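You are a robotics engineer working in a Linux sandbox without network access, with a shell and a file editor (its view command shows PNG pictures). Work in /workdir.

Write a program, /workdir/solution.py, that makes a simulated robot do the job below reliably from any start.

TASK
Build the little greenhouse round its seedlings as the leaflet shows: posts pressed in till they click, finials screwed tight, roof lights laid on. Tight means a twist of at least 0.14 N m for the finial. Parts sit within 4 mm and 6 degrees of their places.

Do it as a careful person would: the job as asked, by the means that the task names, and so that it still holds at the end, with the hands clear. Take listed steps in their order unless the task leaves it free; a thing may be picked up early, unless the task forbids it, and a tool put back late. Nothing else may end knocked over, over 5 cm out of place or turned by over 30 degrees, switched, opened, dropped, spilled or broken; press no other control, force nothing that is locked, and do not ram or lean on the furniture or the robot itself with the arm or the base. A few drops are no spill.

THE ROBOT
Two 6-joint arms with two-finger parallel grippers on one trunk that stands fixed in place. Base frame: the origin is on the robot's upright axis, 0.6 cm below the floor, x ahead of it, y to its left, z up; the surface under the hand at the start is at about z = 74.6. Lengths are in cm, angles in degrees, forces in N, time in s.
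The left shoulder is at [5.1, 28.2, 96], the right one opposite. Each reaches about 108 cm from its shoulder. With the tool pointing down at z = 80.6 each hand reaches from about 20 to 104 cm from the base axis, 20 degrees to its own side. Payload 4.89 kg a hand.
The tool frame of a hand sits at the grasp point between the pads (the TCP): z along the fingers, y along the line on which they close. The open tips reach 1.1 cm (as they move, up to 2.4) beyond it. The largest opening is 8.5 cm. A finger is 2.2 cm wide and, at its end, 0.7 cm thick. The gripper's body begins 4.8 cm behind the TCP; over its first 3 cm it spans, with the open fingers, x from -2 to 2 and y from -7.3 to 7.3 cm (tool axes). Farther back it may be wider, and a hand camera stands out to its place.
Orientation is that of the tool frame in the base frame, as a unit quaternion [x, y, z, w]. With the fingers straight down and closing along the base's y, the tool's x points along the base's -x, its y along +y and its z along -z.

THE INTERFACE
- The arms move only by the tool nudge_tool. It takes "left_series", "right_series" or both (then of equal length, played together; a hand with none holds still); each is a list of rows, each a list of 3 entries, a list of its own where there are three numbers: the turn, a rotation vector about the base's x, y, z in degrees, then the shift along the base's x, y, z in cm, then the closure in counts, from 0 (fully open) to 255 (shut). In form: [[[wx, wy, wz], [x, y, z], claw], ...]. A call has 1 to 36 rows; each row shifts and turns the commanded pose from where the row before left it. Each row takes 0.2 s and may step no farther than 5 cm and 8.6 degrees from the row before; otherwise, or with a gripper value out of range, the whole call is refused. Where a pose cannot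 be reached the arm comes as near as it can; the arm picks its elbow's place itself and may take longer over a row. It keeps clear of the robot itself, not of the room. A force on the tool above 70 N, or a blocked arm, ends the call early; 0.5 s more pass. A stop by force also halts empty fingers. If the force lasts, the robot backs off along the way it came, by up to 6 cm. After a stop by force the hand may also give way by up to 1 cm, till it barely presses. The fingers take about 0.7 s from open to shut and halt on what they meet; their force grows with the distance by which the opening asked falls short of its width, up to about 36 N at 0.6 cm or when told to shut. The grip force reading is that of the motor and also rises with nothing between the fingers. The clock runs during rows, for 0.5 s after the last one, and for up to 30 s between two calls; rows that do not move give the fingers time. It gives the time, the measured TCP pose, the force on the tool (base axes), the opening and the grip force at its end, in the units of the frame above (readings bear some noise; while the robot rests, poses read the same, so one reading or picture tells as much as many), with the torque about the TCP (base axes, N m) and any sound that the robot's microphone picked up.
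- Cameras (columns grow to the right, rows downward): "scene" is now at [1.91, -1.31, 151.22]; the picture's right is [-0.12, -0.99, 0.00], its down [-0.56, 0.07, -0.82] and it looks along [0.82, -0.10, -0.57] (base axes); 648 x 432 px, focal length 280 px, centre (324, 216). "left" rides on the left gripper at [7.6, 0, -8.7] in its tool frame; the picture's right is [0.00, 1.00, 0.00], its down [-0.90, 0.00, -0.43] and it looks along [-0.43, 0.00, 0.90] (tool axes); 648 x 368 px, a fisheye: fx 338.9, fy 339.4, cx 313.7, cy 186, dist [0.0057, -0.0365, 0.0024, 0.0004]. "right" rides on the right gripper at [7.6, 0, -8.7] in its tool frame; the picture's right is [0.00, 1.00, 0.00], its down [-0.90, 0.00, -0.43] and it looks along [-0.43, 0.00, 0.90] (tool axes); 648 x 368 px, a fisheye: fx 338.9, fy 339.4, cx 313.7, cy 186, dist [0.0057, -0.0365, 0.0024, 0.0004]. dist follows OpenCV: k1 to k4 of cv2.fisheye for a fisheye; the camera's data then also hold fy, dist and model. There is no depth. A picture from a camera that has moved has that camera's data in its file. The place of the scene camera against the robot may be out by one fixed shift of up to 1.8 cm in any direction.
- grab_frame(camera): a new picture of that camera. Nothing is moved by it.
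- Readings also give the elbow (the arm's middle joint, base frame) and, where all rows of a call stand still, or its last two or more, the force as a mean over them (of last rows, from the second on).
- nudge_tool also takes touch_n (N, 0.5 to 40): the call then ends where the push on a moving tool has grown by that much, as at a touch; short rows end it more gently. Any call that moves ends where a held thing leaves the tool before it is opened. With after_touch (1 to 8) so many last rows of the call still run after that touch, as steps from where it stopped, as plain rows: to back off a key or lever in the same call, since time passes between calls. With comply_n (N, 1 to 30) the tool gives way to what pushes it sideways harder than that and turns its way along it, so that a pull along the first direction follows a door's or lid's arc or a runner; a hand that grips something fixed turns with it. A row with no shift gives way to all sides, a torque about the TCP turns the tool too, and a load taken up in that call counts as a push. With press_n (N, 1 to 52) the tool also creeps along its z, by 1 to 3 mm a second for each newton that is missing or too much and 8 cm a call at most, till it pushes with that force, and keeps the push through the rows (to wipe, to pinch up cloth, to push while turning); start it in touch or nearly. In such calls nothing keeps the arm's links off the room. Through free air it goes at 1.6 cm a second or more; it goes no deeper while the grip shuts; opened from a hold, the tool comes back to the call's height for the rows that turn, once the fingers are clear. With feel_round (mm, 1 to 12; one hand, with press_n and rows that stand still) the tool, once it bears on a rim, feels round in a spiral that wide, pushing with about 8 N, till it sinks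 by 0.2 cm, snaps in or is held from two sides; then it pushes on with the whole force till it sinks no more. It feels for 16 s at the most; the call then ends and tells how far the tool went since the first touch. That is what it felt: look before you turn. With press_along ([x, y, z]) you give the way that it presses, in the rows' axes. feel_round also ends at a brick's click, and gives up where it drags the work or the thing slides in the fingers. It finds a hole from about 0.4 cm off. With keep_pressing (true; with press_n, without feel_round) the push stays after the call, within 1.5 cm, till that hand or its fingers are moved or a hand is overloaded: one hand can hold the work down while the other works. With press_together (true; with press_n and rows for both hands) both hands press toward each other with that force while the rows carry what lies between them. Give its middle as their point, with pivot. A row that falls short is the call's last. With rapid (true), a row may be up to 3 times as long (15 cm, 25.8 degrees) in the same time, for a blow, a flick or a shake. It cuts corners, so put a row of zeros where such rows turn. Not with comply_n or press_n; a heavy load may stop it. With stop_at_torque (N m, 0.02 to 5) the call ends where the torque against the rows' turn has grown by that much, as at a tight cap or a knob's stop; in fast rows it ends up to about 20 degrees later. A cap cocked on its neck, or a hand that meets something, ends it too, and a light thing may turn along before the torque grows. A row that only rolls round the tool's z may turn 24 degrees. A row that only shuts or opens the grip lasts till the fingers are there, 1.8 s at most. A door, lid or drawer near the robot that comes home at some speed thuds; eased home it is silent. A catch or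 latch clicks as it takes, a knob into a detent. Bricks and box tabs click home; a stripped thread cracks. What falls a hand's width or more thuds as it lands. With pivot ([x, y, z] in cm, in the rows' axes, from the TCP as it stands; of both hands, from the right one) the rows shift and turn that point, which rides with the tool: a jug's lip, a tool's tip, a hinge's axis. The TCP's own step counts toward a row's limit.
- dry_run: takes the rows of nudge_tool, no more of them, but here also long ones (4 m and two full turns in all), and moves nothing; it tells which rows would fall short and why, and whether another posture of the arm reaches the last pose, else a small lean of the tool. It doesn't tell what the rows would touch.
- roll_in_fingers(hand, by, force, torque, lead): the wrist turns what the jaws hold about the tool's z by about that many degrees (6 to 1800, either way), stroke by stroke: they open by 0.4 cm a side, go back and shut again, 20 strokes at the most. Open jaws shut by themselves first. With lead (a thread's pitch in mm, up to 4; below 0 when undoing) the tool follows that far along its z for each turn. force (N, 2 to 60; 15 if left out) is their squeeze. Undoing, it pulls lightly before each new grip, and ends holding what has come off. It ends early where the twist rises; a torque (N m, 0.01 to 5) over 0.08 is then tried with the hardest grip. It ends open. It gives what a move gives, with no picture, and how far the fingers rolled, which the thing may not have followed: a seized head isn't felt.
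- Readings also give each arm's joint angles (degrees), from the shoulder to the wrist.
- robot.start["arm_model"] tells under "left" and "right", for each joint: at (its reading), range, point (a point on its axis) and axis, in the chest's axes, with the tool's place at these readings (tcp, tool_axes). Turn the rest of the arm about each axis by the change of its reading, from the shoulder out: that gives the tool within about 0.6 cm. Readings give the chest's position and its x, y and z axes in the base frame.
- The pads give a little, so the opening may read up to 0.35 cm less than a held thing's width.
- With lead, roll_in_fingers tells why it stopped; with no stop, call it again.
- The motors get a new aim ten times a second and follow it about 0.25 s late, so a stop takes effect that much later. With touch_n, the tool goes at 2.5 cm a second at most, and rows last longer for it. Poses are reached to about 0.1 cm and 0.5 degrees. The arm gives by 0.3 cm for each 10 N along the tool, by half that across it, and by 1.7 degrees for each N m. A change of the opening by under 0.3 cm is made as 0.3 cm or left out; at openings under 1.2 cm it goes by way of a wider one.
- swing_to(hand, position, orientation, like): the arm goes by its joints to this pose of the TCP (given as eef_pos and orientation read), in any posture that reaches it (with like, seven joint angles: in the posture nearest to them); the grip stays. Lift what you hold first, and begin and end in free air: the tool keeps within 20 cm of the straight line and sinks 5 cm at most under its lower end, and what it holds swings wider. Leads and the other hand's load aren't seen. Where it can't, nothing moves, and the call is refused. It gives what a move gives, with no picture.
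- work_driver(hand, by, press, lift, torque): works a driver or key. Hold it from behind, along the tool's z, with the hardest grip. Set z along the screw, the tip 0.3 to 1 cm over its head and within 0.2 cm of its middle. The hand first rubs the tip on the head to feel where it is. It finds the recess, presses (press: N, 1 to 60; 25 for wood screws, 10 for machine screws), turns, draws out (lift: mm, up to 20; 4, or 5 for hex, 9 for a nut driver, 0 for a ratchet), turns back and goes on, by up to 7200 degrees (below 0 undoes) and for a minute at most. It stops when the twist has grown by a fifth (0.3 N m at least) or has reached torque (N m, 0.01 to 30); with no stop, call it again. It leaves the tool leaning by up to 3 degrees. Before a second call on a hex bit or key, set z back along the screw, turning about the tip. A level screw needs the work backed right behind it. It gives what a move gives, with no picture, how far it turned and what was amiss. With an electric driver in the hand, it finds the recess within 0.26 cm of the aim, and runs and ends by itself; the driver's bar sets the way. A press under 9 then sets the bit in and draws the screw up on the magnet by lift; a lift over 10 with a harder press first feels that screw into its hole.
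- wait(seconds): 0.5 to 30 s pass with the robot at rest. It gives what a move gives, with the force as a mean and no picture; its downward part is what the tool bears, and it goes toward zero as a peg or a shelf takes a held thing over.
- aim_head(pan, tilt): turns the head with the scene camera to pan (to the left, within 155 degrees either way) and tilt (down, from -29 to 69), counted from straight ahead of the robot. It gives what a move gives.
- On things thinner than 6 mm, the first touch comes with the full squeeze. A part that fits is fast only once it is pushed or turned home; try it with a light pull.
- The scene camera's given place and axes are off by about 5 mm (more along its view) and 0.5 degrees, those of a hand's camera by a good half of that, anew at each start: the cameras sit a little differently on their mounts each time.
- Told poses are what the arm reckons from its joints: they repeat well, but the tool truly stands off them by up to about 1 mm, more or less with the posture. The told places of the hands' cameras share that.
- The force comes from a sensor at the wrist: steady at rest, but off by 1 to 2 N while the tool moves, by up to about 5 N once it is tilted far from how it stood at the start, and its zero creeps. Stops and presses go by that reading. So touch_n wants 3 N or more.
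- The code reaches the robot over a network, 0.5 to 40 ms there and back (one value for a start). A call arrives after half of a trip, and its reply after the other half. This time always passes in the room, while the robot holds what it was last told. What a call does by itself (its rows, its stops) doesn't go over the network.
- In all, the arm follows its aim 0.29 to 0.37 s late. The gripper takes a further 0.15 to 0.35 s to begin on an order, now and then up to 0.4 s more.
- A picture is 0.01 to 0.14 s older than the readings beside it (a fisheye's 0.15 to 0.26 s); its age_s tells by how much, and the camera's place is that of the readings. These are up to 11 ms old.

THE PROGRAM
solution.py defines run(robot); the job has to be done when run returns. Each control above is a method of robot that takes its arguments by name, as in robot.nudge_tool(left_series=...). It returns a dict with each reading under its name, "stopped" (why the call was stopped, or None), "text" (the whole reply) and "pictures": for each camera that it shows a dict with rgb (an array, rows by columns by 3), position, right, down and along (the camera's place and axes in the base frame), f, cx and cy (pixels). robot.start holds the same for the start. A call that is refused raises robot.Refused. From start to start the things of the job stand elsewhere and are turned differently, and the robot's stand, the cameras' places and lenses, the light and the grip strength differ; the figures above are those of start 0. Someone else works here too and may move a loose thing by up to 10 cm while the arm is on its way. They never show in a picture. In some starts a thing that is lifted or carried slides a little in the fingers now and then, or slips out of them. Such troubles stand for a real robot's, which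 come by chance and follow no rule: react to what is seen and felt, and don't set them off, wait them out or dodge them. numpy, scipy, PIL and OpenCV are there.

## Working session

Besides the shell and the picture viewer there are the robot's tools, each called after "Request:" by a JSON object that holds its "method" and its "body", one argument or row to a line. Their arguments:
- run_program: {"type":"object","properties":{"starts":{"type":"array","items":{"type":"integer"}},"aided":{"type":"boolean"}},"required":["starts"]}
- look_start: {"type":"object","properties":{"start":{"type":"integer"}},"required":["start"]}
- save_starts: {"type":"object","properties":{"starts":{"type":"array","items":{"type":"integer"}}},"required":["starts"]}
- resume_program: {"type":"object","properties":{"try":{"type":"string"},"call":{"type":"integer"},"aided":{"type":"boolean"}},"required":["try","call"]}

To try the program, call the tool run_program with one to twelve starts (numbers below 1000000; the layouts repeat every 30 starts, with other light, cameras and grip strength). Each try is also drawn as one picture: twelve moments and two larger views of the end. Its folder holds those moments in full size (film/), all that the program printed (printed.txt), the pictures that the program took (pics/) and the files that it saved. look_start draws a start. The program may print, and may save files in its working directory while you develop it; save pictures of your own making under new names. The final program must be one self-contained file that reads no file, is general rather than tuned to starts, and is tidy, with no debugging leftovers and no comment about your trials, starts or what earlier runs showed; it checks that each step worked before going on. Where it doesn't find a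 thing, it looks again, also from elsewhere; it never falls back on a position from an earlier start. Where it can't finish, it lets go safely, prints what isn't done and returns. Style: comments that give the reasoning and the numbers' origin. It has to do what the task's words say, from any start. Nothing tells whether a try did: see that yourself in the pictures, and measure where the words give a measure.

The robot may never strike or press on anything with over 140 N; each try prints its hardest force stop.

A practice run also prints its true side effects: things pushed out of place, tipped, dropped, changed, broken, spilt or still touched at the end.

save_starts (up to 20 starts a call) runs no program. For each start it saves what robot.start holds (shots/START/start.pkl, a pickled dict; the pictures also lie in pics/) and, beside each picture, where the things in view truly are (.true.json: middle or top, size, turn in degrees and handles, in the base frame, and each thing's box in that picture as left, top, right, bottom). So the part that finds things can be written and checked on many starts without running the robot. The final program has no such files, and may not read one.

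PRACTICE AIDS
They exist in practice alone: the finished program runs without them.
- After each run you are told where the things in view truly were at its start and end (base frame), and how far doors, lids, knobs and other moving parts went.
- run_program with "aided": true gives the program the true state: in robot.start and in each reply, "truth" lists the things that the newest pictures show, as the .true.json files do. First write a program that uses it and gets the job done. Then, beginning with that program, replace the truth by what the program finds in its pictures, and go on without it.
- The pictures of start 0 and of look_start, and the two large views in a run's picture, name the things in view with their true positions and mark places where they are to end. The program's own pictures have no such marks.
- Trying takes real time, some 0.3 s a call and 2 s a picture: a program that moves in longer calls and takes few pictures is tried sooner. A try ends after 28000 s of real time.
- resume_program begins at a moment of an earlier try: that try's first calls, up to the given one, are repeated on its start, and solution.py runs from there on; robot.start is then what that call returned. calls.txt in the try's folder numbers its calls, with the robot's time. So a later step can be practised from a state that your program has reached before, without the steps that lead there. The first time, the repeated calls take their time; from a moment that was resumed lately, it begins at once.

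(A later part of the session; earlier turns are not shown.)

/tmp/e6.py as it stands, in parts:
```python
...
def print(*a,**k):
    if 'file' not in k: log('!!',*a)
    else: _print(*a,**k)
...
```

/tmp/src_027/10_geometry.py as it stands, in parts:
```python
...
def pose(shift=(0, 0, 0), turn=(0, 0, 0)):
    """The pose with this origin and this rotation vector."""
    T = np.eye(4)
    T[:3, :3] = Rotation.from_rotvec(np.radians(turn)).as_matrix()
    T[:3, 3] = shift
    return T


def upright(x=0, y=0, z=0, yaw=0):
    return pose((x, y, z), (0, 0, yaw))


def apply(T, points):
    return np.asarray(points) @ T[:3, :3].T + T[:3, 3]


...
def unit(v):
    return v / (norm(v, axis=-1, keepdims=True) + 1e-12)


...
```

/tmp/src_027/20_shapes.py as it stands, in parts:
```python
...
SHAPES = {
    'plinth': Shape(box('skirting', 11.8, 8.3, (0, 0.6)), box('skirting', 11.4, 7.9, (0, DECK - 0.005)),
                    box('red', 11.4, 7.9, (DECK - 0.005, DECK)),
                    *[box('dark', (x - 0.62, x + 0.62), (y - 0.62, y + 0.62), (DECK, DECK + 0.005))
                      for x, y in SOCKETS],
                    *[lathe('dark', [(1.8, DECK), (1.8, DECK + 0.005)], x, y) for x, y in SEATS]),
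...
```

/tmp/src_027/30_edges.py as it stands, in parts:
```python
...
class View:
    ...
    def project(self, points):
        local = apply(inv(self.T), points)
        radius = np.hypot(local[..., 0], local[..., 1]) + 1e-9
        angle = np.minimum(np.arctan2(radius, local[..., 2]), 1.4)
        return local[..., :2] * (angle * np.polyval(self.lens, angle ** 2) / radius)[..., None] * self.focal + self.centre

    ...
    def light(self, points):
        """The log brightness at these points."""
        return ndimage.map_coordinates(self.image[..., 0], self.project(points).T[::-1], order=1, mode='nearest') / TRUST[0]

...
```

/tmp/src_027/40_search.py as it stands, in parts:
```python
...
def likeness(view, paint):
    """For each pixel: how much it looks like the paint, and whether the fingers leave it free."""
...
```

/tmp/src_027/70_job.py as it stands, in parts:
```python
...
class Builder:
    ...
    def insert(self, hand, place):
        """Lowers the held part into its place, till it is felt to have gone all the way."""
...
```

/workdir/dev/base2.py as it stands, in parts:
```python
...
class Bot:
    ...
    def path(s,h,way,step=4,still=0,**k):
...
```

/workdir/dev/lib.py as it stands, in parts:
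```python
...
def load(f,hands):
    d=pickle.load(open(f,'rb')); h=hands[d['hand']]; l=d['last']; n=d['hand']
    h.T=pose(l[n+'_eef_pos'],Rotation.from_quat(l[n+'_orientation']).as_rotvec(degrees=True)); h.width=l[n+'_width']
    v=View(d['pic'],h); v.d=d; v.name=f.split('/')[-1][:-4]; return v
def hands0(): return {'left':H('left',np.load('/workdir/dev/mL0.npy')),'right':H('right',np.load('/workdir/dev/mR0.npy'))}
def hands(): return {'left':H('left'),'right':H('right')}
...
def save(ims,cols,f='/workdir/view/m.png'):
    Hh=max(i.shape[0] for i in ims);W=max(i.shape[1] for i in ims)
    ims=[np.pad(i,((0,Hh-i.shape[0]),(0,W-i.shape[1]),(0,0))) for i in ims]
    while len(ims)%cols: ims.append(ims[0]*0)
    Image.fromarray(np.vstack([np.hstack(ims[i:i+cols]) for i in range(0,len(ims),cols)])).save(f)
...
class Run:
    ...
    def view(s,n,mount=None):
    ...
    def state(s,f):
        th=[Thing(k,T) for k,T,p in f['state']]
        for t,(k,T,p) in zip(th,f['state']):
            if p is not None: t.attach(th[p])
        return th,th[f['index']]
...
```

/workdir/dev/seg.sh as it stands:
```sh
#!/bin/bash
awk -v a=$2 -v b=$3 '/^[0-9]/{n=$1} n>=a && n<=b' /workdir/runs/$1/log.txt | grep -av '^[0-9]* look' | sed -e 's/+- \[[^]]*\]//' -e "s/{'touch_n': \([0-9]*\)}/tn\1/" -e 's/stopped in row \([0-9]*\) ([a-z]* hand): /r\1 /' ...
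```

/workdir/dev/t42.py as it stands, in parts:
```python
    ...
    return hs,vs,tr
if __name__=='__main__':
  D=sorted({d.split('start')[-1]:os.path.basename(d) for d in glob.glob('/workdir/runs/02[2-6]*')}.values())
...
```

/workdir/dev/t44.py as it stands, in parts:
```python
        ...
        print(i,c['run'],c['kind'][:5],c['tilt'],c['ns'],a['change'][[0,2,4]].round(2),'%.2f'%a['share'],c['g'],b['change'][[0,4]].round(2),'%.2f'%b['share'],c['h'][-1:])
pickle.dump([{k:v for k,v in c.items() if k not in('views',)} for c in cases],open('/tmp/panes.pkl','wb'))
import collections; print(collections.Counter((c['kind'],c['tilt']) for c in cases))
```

```bash
cd /workdir && dev/seg.sh 027_start242 378 427 190 | grep -av plinth | cut -c1-110; echo; dev/seg.sh 027_start210 316 352 190 | grep -av plinth | cut -c1-110
```

```text
378 l 16 [-14.7 -18.67 10.26] 255 p [71.21 -0.19 98.86] F [-0.7 0.5 -0.7] w 0.41
 fit 379 short pane held [-0.08 -0.05 0.01 -0.09 -0.22 -0.02] 0.55/0.10 of 95
 fit 379 short pane held [-0.07 -0.05 0.02 -0.08 -0.24 -0.05] 0.53/0.11 of 97
 fit 379 short pane held [-0.04 -0.06 0.02 -0.09 -0.27 -0.09] 0.67/0.15 of 93
 fit 379 short pane held [-0.03 -0.07 0.03 -0.11 -0.45 -0.11] 0.69/0.16 of 92
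 fit 379 short pane held [-0.02 -0.07 0.03 -0.12 -0.41 -0.12] 0.65/0.17 of 91
 fit 379 short pane held [-0.22 -0.04 0.26 0.14 -0.1 -0.06] 0.84/0.70 of 83
380 l 3 [-0.55 -0.53 -1.58] 255 p [70.72 -0.73 97.28] F [0.4 0.3 -0.7] w 0.41
381 l 14 [-0.06 0.01 -2. ] 255 tn4 p [70.68 -0.73 95.34] F [0.3 -0.3 -0.3] w 0.41
382 l 2 [0.81 0.47 0.89] 255 p [71.48 -0.25 96.15] F [-0.9 -0.7 -1.5] w 0.41
 fit 383 short pane held [-0.06 -0.04 0. -0.1 0.51 -0.04] 0.71/0.15 of 87
 fit 383 short pane held [-0.24 -0.04 0. -0. 0.85 -0.25] 0.89/0.81 of 90
384 l 1 [0.01 0.03 0.15] 255 p [71.44 -0.22 96.36] F [0.1 0.1 -0.5] w 0.41
385 l 2 [-0.44 0.15 0.03] 255 p [71.06 -0.07 96.4] F [-0.2 -0.2 -0.8] w 0.41
386 l 5 [-0.06 -0. -0.66] 255 tn4 p [70.97 -0.07 95.92] F [0.2 0.1 2.8] w 0.41
387 l 2 [-0.22 0.07 -0.18] 255 p [70.85 -0.06 95.77] F [1.6 -0.5 3.3] w 0.41
388 l 5 [0.55 -0.13 -0.37] 255 tn4 p [70.99 -0.1 95.72] F [-0.2 -0.2 0.5] w 0.41 r4 TOUCH
389 l 6 [0.51 -0.12 -0.62] 255 tn4 p [71.11 -0.17 95.73] F [-0.2 0.2 2.7] w 0.41 r4 TOUCH
height 9.903583407354205
390 l 4 [0.38 -0.04 3.17] 255 p [71.46 -0.16 98.79] F [-0.4 0.1 -1.1] w 0.41
 fit 391 short pane held [-0.08 -0.06 0.01 -0.06 -0.76 -0.06] 0.70/0.12 of 70
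 fit 391 short pane held [-0.05 -0.06 0.02 -0.07 -2.02 -0.1 ] 0.73/0.16 of 80
 fit 391 short pane held [-0.03 -0.07 0.03 -0.06 -1.85 -0.1 ] 0.70/0.17 of 78
 fit 391 short pane held [-0. -0.07 0.04 -0.06 -1.78 -0.13] 0.67/0.17 of 77
 fit 391 short pane held [0.01 -0.07 0.04 -0.09 -1.6 -0.16] 0.67/0.16 of 75
 fit 391 short pane held [-0.14 -0.06 0.18 -0.16 -1.67 -0.09] 0.77/0.03 of 65
392 l 3 [-0.95 -0.5 -1.27] 255 p [70.53 -0.66 97.56] F [0.2 -0.4 -0.5] w 0.41
393 l 14 [-0.02 -0. -2.04] 255 tn4 p [70.53 -0.68 95.4] F [0.4 0.3 -0.4] w 0.41
394 l 2 [0.83 0.47 1.08] 255 p [71.33 -0.19 96.46] F [-1.3 -0.9 -1.6] w 0.41
 fit 395 short pane held [-0.08 -0.06 0. -0.07 -1.37 -0.04] 0.69/0.15 of 87
 fit 395 short pane held [-0.24 -0.05 0. 0.29 4.03 -0.29] 0.77/0.50 of 93
396 l 1 [0.05 0.01 -0.18] 255 p [71.32 -0.24 96.39] F [-0.8 0.0 -1.1] w 0.41
397 l 1 [0.06 0.06 -0.11] 255 p [71.46 -0.14 96.28] F [-0.6 -0.7 -0.8] w 0.41
398 l 1 [-0.08 -0.04 0. ] 255 p [71.36 -0.12 96.23] F [-0.8 -0.5 0.1] w 0.41
399 l 1 [0.02 -0.06 0.05] 255 p [71.33 -0.19 96.22] F [-0.3 -0.3 -0.1] w 0.41
400 l 2 [-0.44 0.16 0.15] 255 p [70.93 -0.11 96.43] F [-0.3 0.4 -1.0] w 0.41
401 l 5 [-0.04 0.07 -0.71] 255 tn4 p [70.92 0.01 95.73] F [-0.2 -0.3 -0.3] w 0.41
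402 l 2 [-0.29 0.03 -0.01] 255 p [70.61 0.05 95.72] F [-0.6 -0.8 -1.0] w 0.41
403 l 6 [0.67 -0.2 -0.34] 255 tn4 p [71.19 -0.14 95.44] F [-0.8 0.3 0.2] w 0.41 r6 TOUCH
404 l 3 [0.19 -0.04 -0.36] 255 tn4 p [71.18 -0.14 95.44] F [-0.9 0.0 0.0] w 0.41 r3 TOUCH
405 l 19 [0.21 -0.06 -9.06] 255 tn8 p [71.12 -0.11 95.33] F [-1.8 0.2 -0.2] w 0.41 r3 TOUCH
height 9.446477962323144
406 l 35 [0.28 -0.1 -10.25] 255 tn10 p [71.1 -0.12 95.22] F [-3.3 0.3 0.0] w 0.41 r4 TOUCH
height 9.336477962323144
407 l 4 [0.27 -0.05 3.66] 255 p [71.44 -0.16 98.95] F [-0.1 -0.4 -2.0] w 0.41
 fit 408 short pane held [-0. -0.04 0.03 -0.05 0.49 -0.08] 0.63/0.07 of 59
 fit 408 short pane held [-0.06 -0.05 0.02 -0.06 -1.11 -0.08] 0.73/0.15 of 67
 fit 408 short pane held [-0.03 -0.06 0.03 -0.07 -0.75 -0.12] 0.73/0.15 of 68
 fit 408 short pane held [-0.01 -0.06 0.04 -0.06 -1.01 -0.13] 0.66/0.15 of 71
 fit 408 short pane held [-0.02 -0.06 0.03 -0.09 -0.69 -0.17] 0.66/0.15 of 69
 fit 408 short pane held [-0.01 -0.03 0.16 0.07 0.58 -0.22] 0.73/0.00 of 55
409 l 2 [-0.92 -0.48 -0.76] 255 p [70.53 -0.62 98.15] F [0.6 0.3 -0.1] w 0.41
410 l 14 [-0. -0.03 -1.96] 255 tn4 p [70.5 -0.64 96.17] F [-0.8 0.9 -0.6] w 0.41
411 l 2 [0.92 0.43 0.99] 255 p [71.41 -0.21 97.18] F [-0.3 -0.3 -0.2] w 0.41
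 fit 412 short pane held [-0.07 -0.04 0. -0.04 -0.05 -0.03] 0.61/0.09 of 58
 fit 412 short pane held [-0.01 -0.03 0. 0.05 6.06 -0.2 ] 0.74/0.01 of 55
413 l 1 [-0.14 0.02 -0.87] 255 p [71.31 -0.17 96.31] F [0.1 -0.3 0.1] w 0.41
414 l 1 [-0.04 -0.02 -0. ] 255 p [71.29 -0.27 96.25] F [-0.1 -0.8 -0.7] w 0.41
415 l 1 [-0.02 0.08 0.06] 255 p [71.22 -0.14 96.36] F [0.6 0.5 -0.8] w 0.41
416 l 1 [0.05 -0.05 -0.05] 255 p [71.31 -0.16 96.36] F [0.6 0.0 -0.8] w 0.41
417 l 2 [-0.53 0.12 0.02] 255 p [70.76 -0.15 96.36] F [0.0 0.1 -1.1] w 0.41
418 l 5 [0.02 0.1 -0.63] 255 tn4 p [70.77 0.01 95.67] F [0.2 -0.3 -0.1] w 0.41
419 l 2 [-0.24 0.02 0.06] 255 p [70.56 0.03 95.74] F [0.9 0.2 -0.1] w 0.41
420 l 5 [0.62 -0.2 -0.33] 255 tn4 p [71.15 -0.2 95.39] F [-0.3 -0.7 -1.6] w 0.41
421 l 3 [0.12 0. -0.28] 255 tn4 p [71.28 -0.12 95.17] F [0.0 0.4 0.3] w 0.41
422 l 18 [0.01 -0.1 -8.76] 255 tn8 p [71.27 -0.19 95.06] F [-0.6 0.1 -1.4] w 0.41 r3 TOUCH
height 9.141920006933688
423 l 34 [0.02 -0.03 -9.95] 255 tn10 p [71.16 -0.18 94.57] F [-1.0 0.5 -0.6] w 0.41 r5 TOUCH
height 8.67425957608009
424 l 32 [0.13 -0.04 -9.46] 255 tn10 p [71.2 -0.2 94.27] F [-0.4 -0.8 -1.0] w 0.41 r5 TOUCH
height 8.367559796623283
425 l 31 [0.09 -0.02 -9.16] 255 tn10 p [71.24 -0.21 94.04] F [0.0 -0.1 -0.5] w 0.41 r4 TOUCH
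height 8.133183612074419
426 l 5 [0.03 0.02 4.87] 255 p [71.26 -0.12 98.94] F [0.0 -0.3 -0.9] w 0.41
!! the short pane does not go in; trying again
427 wait r 0 {'seconds': 0.5} p [38.03 -31.93 106.05] F [1.1 0.0 -1.3] w 2.83
>> put_down [86.48 20.42 74.5 ]|-106 pane rack[92.44 18.54 73.93]

316 l 21 [-19.5 -46.66 10.18] 255 p [70.72 -15.46 98.46] F [0.0 -0.6 -0.2] w 0.4
 fit 317 long pane held [0.02 0. -0. 0.04 0.49 -0. ] 1.00/1.00 of 78
318 l 3 [-0.23 -0.91 -1.44] 255 p [70.53 -16.26 97.01] F [1.0 0.0 0.2] w 0.4
319 l 14 [-0.04 -0.11 -1.99] 255 tn4 p [70.56 -16.39 95.81] F [0.1 -1.0 1.0] w 0.4 r13 TOUCH
gauge long pane 0.21001565406560901
320 l 2 [0.11 0.8 0.48] 255 p [70.64 -15.64 96.3] F [0.0 -1.3 -0.3] w 0.4
 fit 321 long pane held [-0.09 0.01 -0. 0.04 5.48 -0.1 ] 0.96/0.93 of 61
322 l 1 [-0.06 -0.06 -0.21] 255 p [70.6 -15.63 96.12] F [-0.4 -0.7 0.3] w 0.4
323 l 1 [-0.02 -0.07 -0.03] 255 p [70.56 -15.76 96.0] F [0.3 -1.1 0.1] w 0.4
324 l 1 [0.02 0.06 0.09] 255 p [70.61 -15.61 96.1] F [0.6 -1.0 -0.4] w 0.4
325 l 1 [-0.03 -0.09 -0.01] 255 p [70.56 -15.75 96.06] F [0.4 -0.2 -0.4] w 0.4
326 l 2 [-0.21 -0.04 0.02] 255 p [70.35 -15.82 96.17] F [-0.6 -0.3 -0.9] w 0.4
327 l 5 [-0. 0.03 -0.74] 255 tn4 p [70.33 -15.74 95.34] F [-0.1 -0.5 -0.1] w 0.4
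328 l 2 [-0.24 -0.13 0.09] 255 p [70.14 -15.89 95.51] F [0.1 -0.7 0.2] w 0.4
329 l 4 [0.35 0.15 -0.32] 255 tn4 p [70.51 -15.72 95.13] F [0.1 -0.9 -0.6] w 0.4
330 l 2 [0.08 0.02 -0.24] 255 tn4 p [70.57 -15.67 94.89] F [0.3 -0.6 -0.4] w 0.4
331 l 18 [0.02 -0.03 -8.7 ] 255 tn8 p [70.47 -15.79 93.88] F [0.2 -0.3 -0.4] w 0.4 r5 TOUCH
height 8.203629699871485
332 l 30 [0.13 0.09 -8.99] 255 tn10 p [70.71 -15.72 89.28] F [3.8 -2.0 0.6] w 0.4 r19 TOUCH
height 3.648448722065069
333 l 15 [-0.11 0.02 -4.39] 255 tn10 p [70.72 -15.69 89.2] F [3.5 -2.7 -1.1] w 0.4 r5 TOUCH
height 3.5626477834721157
334 l 8 [-0.14 -0.02 9.49] 255 p [70.41 -15.69 98.76] F [0.2 -0.8 -0.1] w 0.4
 fit 335 long pane held [-0.05 -0.01 -0.04 -0.04 -0.48 0. ] 0.53/0.05 of 45
 fit 335 long pane held [-0.05 -0.01 -0.02 -0.03 -0.24 0. ] 0.51/0.04 of 45
 fit 335 long pane held [-0.04 -0.01 -0.01 -0.02 -0.11 -0. ] 0.43/0.04 of 46
 fit 335 long pane held [-0.01 -0.01 0.01 0. -0.3 -0.02] 0.43/0.04 of 47
 fit 335 long pane held [-0.04 -0.01 0.01 -0. 3.42 -0.01] 0.47/0.34 of 47
 fit 335 long pane held [-0.33 -0.02 -0.21 -0.47 4.98 -0.14] 0.44/0.12 of 77
336 l 3 [0.37 -0.8 -1.5 ] 255 p [70.78 -16.49 97.24] F [-0.2 -1.0 -0.6] w 0.4
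337 l 14 [0. 0. -1.98] 255 tn4 p [70.76 -16.45 95.3] F [-0.4 -0.8 0.1] w 0.4
338 l 2 [0.2 0.75 1.02] 255 p [70.95 -15.76 96.34] F [0.3 -0.8 -0.5] w 0.4
 fit 339 long pane held [-0.1 0.01 -0. -0.04 3.38 -0.04] 0.71/0.69 of 57
 fit 339 long pane held [-0.26 -0. -0. -0.23 -1.03 -0.12] 0.50/0.02 of 59
340 l 1 [-0.05 0.06 -0.25] 255 p [70.96 -15.66 96.08] F [-0.1 -0.5 -1.0] w 0.4
341 l 1 [-0.06 -0.04 0.01] 255 p [70.93 -15.67 96.05] F [0.1 -0.7 -1.2] w 0.4
342 l 1 [-0.03 -0.03 0.04] 255 p [70.87 -15.74 96.18] F [-0.3 -0.7 -0.1] w 0.4
343 l 1 [0.03 0.04 -0.09] 255 p [70.88 -15.73 96.08] F [0.2 -0.5 -0.1] w 0.4
344 l 2 [-0.22 -0.06 0. ] 255 p [70.63 -15.78 96.1] F [0.1 -1.0 -0.8] w 0.4
345 l 5 [0.03 -0.01 -0.67] 255 tn4 p [70.67 -15.79 95.38] F [-0.5 -0.7 0.3] w 0.4
346 l 2 [-0.26 -0.09 0.05] 255 p [70.47 -15.85 95.47] F [0.0 -1.3 -0.3] w 0.4
347 l 3 [0.33 0.11 -0.28] 255 tn4 p [70.78 -15.71 95.2] F [-0.1 -1.3 -0.5] w 0.4
348 l 3 [0.12 0.01 -0.31] 255 tn4 p [70.87 -15.71 94.9] F [-0.1 -0.8 -0.1] w 0.4
349 l 18 [0.04 0.01 -8.71] 255 tn8 p [70.94 -15.71 89.01] F [1.5 0.9 -1.1] w 0.4 r15 TOUCH
height 3.3665795418203714
350 l 14 [-0.03 0.01 -4.12] 255 tn10 p [70.99 -15.7 88.94] F [1.5 0.2 -0.1] w 0.4 r5 TOUCH
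height 3.3118316656418187
351 l 8 [-0.1 -0. 9.75] 255 p [70.84 -15.74 98.62] F [-0.2 -0.6 -1.0] w 0.4
 fit 352 long pane held [-0.02 0.02 -0.02 -0.03 -0.23 -0.02] 0.46/0.05 of 46
 fit 352 long pane held [-0.11 0.02 -0.04 0.04 6.57 -0.03] 0.74/0.68 of 51
 fit 352 long pane held [-0.1 0. -0.03 0.02 5.69 -0.02] 0.76/0.68 of 49
 fit 352 long pane held [-0.09 0. -0.02 0.04 4.99 -0.02] 0.74/0.63 of 46
 fit 352 long pane held [-0.07 -0.01 -0. 0.04 4.38 -0.02] 0.74/0.61 of 47
 fit 352 long pane held [-0.59 0. -0.37 -0.55 24.74 -0.23] 0.57/0.20 of 82
```

```bash
cd /workdir && cat > dev/vp.py <<'E'
# vp.py run:n ... : the held pane's seen end, zoomed; yellow = as gripped, cyan = fitted; red = house
import sys; sys.path.insert(0,'/workdir/dev')
from lib import *
ims=[];R={}
def tile(v,poses,shape,house=None,label='',s=4,W=260,Hh=420):
    L=shape.corners[:,0].max()
    ends=[apply(poses[0],(x,0,0)) for x in (L,-L)]
    x=(L,-L)[int(np.argmin([norm(e-v.T[:3,3]) for e in ends]))]
    c=v.project(apply(poses[0],np.array([(x,0,0.)])))[0]; off=np.array([W/2,Hh/2])-c*s
    im=cv2.warpAffine((255*(v.rgb/255.)**.9).astype(np.uint8),np.array([[s,0,off[0]],[0,s,off[1]]]),(W,Hh),flags=cv2.INTER_CUBIC)
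    for T,col in zip(poses,((255,255,0),(0,255,255),(255,0,255))):
        for z in (0,10):
            a,b=v.project(apply(T,np.array([(x,-.2,z),(x,.2,z)])))*s+off; d=unit(b-a)
            for p,q in ((a,a-14*d),(b,b+14*d)): cv2.line(im,tuple((p*16).astype(int)),tuple((q*16).astype(int)),col,1,cv2.LINE_AA,4)
    if house is not None:
        for px,py in itertools.product((-9.8,9.8),(-6.3,6.3)):
            for p in v.project(apply(house,np.array([(px+i*.9,py+j*.9,12.4) for i in (-1,1) for j in (-1,1)])))*s+off:
                if abs(p).max()<2000: cv2.circle(im,tuple((p*16).astype(int)),30,(255,0,0),-1,cv2.LINE_AA,4)
    cv2.putText(im,label,(3,14),0,.45,(255,255,0),1); return im
if __name__=='__main__':
  for a in sys.argv[1:]:
    name,n=a.split(':'); n=int(n); name=name.replace('_','_start'); r=R[name]=R.get(name) or Run(name); v=r.view(n)
    fs=[f for f in r.fits if n in f['ns'] and 'pane' in f['state'][f['index']][0]]
    hs=[f for f in r.fits if n in f['ns'] and 'plinth' in f['state'][f['index']][0]]
    th,p=r.state(fs[0])
    ims.append(tile(v,[p.T,max(fs,key=lambda f:f['share'])['after']],p.shape,hs[0]['after'],a))
  save(ims,5)
E
python dev/vp.py 027_210:317 027_210:321 027_210:335 023_154:366 023_162:382 023_156:378 027_242:379 027_242:383 027_242:445 027_242:449
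```

```text
(no output)
```

View /workdir/view/m.png

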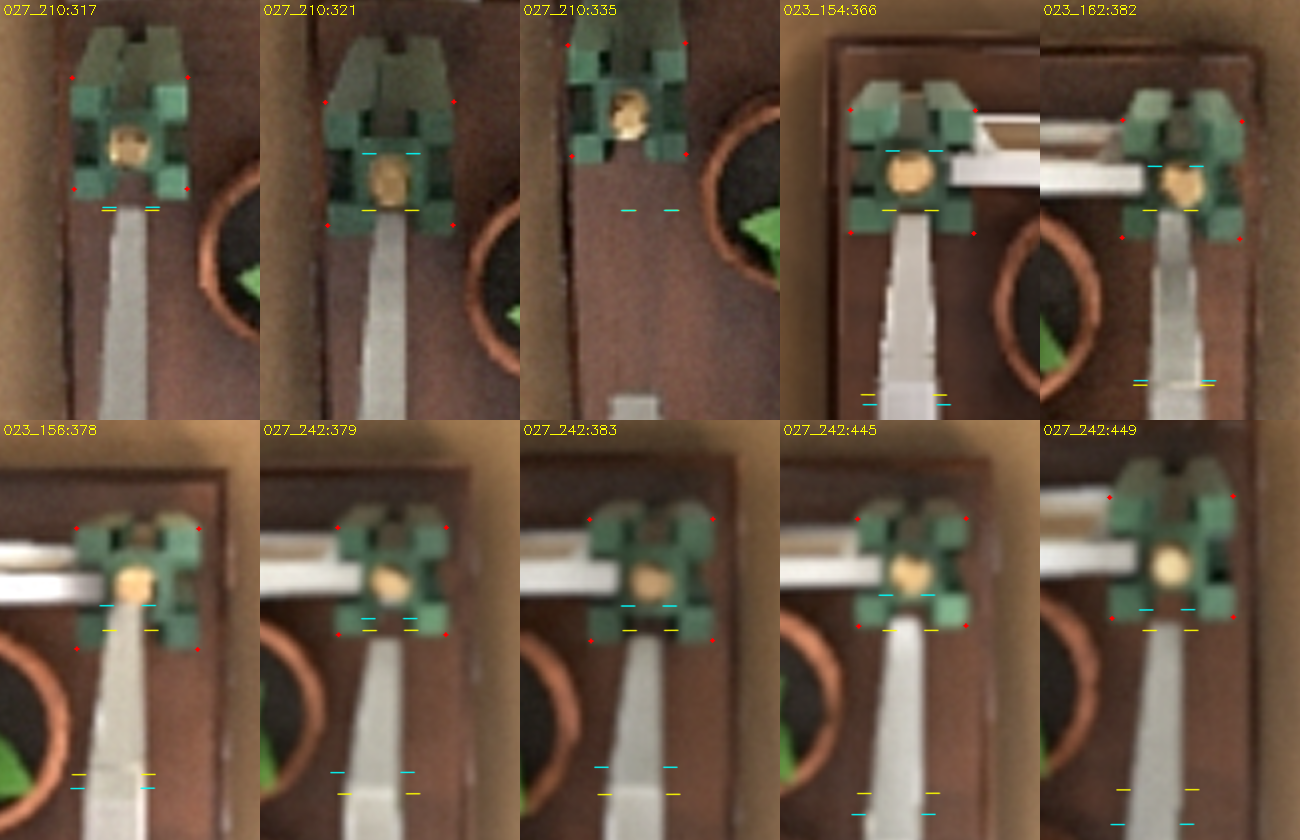

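```bash
cd /workdir && sed -n 1,45p src/30_edges.py; grep -n -A8 '^def dipped' src/60_plan.py; grep -n 'dipped' src/60_plan.py; cat > dev/t45.py <<'E'
import sys; sys.path.insert(0,'/workdir/dev')
from lib import *
from vp import tile
import os
if not os.path.exists('/tmp/panev.pkl'):
    cases=pickle.load(open('/tmp/panes.pkl','rb')); out=[]; r=None
    for c in cases:
        if not r or not r.dir.endswith(c['run']): r=Run(c['run'])
        for k,(n,fs) in enumerate(zip(c['ns'],c['fits'])):
            v=r.view(n); th,p=r.state(fs[0]); hs=[f for f in r.fits if n in f['ns'] and 'plinth' in f['state'][f['index']][0]]
            out.append(dict(name=c['run'].replace('_start','_')+':%d'%n,k=k,kind=c['kind'],tilt=c['tilt'],v=v,T=p.T,pads=fs[0]['about'],after=max(fs,key=lambda f:f['share'])['after'],house=hs[0]['after']))
    pickle.dump(out,open('/tmp/panev.pkl','wb'))
D=pickle.load(open('/tmp/panev.pkl','rb'))
def scan(view,T,shape,pads):
    angles=np.arange(-9,14,.1)
    poses=np.array([pads@pose(turn=(0,a,0))@inv(pads)@T for a in angles])
    corner=(shape.corners[:,0].max(),0,0)
    arc=np.array([apply(P,corner) for P in poses])
    pale=ndimage.map_coordinates(likeness(view,'paper')[...,0],view.project(arc).T[::-1],order=1)
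    end=np.argmax(pale<.4)
    fall=-np.gradient(ndimage.gaussian_filter1d(np.exp(view.light(arc)),2))*(abs(angles-angles[end])<1)
    return angles[end],angles[fall.argmax()],poses[fall.argmax()],arc
bad=[];E=[]
for d in D:
    sh=SHAPES[d['kind']]; c=np.array([(sh.corners[:,0].max(),0,0)])
    T=d['T']; A=d['after']
    if norm(apply(T,c)-d['v'].T[:3,3])>norm(apply(T,-c)-d['v'].T[:3,3]): print('flip'); T=T@upright(yaw=180); A=A@upright(yaw=180)
    a0,a,P,arc=scan(d['v'],T,sh,d['pads'])
    e=(d['v'].project(apply(P,c))-d['v'].project(apply(A,c)))[0,1]; E.append((e,a-a0))
    if abs(e)>1.5: bad.append(tile(d['v'],[T,A,P],sh,d['house'],'%s k%d %.1f'%(d['name'][2:],d['k'],a),s=2.5,W=140,Hh=280))
E=np.array(E); ok=abs(E[:,0])<1.5; print(len(E),ok.sum(),E[ok].mean(0),E[ok].std(0))
save(bad[:40],10)
E
python dev/t45.py
```

```text
# ---------------------------------------------------------------- measuring by outlines

TRUST = np.array([0.25, 1, 1], np.float32)      # hue counts for more than brightness
MIX = np.array([[1 / 3, 1, 0], [1 / 3, -1, 1], [1 / 3, 0, -1]], np.float32) * TRUST
BLACK = 12      # added to each channel, so that the grain of dark pixels has no hue
SHADES = np.array(list(COLOURS.values())) * TRUST
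# The glossy skirting serves only as a background; solids of later paints are too rough even for that.
VAGUE = PAINTS.index('skirting')


class View:
    """A picture from a hand's fisheye camera."""

    def __init__(self, picture, hand):
        self.hand, self.rgb = hand, np.ascontiguousarray(picture['rgb'])
        axes = np.column_stack([picture['right'], picture['down'], picture['along']])
        self.told = pose(picture['position'], turn_of(axes))
        self.focal = np.array([picture['f'], picture['fy']])
        self.centre = np.array([picture['cx'], picture['cy']])
        self.lens = [*picture['dist'][::-1], 1]
        self.fingers = Thing('fingers', hand.T, shape=fingers_shape(hand.width))
        self.image = np.log(cv2.GaussianBlur(self.rgb.astype(np.float32), (0, 0), 0.7) + BLACK) @ MIX
        # The table top serves as the grey card for exposure and colour cast.
        for _ in range(2):
            tint = (self.image[::4, ::4] - SHADES[0]).reshape(-1, 3)
            tint = tint[(abs(tint) < (0.25, 0.09, 0.09)).all(1)]
            if len(tint) > 500:
                self.image -= np.median(tint, axis=0)

    @property
    def T(self):
        return self.told @ self.hand.mount

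    def project(self, points):
        local = apply(inv(self.T), points)
        radius = np.hypot(local[..., 0], local[..., 1]) + 1e-9
        angle = np.minimum(np.arctan2(radius, local[..., 2]), 1.4)
        return local[..., :2] * (angle * np.polyval(self.lens, angle ** 2) / radius)[..., None] * self.focal + self.centre

    def rays(self, pixels):
        offsets = (pixels - self.centre) / self.focal
        radius = norm(offsets, axis=-1, keepdims=True)
        angle = radius / np.polyval(self.lens, (radius / np.polyval(self.lens, radius ** 2)) ** 2)
        return np.concatenate([unit(offsets) * np.sin(angle), np.cos(angle)], -1) @ self.T[:3, :3].T
97:def dipped(kind, shift, rise):
98-    """A pane shifted along its length, with its hind corner raised."""
99-    half = SHAPES[kind].corners[:, 0].max()
100-    return pose((half + shift, 0, 0), (0, np.degrees(rise / (2 * half)), 0)) @ upright(-half)
101-
102-
103-def efforts(scene, kind, poses, building=False, spare=0.2):
104-    """How awkward it is to hold a part at each of these poses, by pose, arm, grasp and turn of the
105-    part; inf where the arm is too short, or would meet the wall or the other hand."""
97:def dipped(kind, shift, rise):
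117:                askew = raised(poses @ dipped(kind, 0, 1.2) @ grasp.T, handling.entry + 0.3)
308 243 [ 0.109 -0.314] [0.326 0.227]
```

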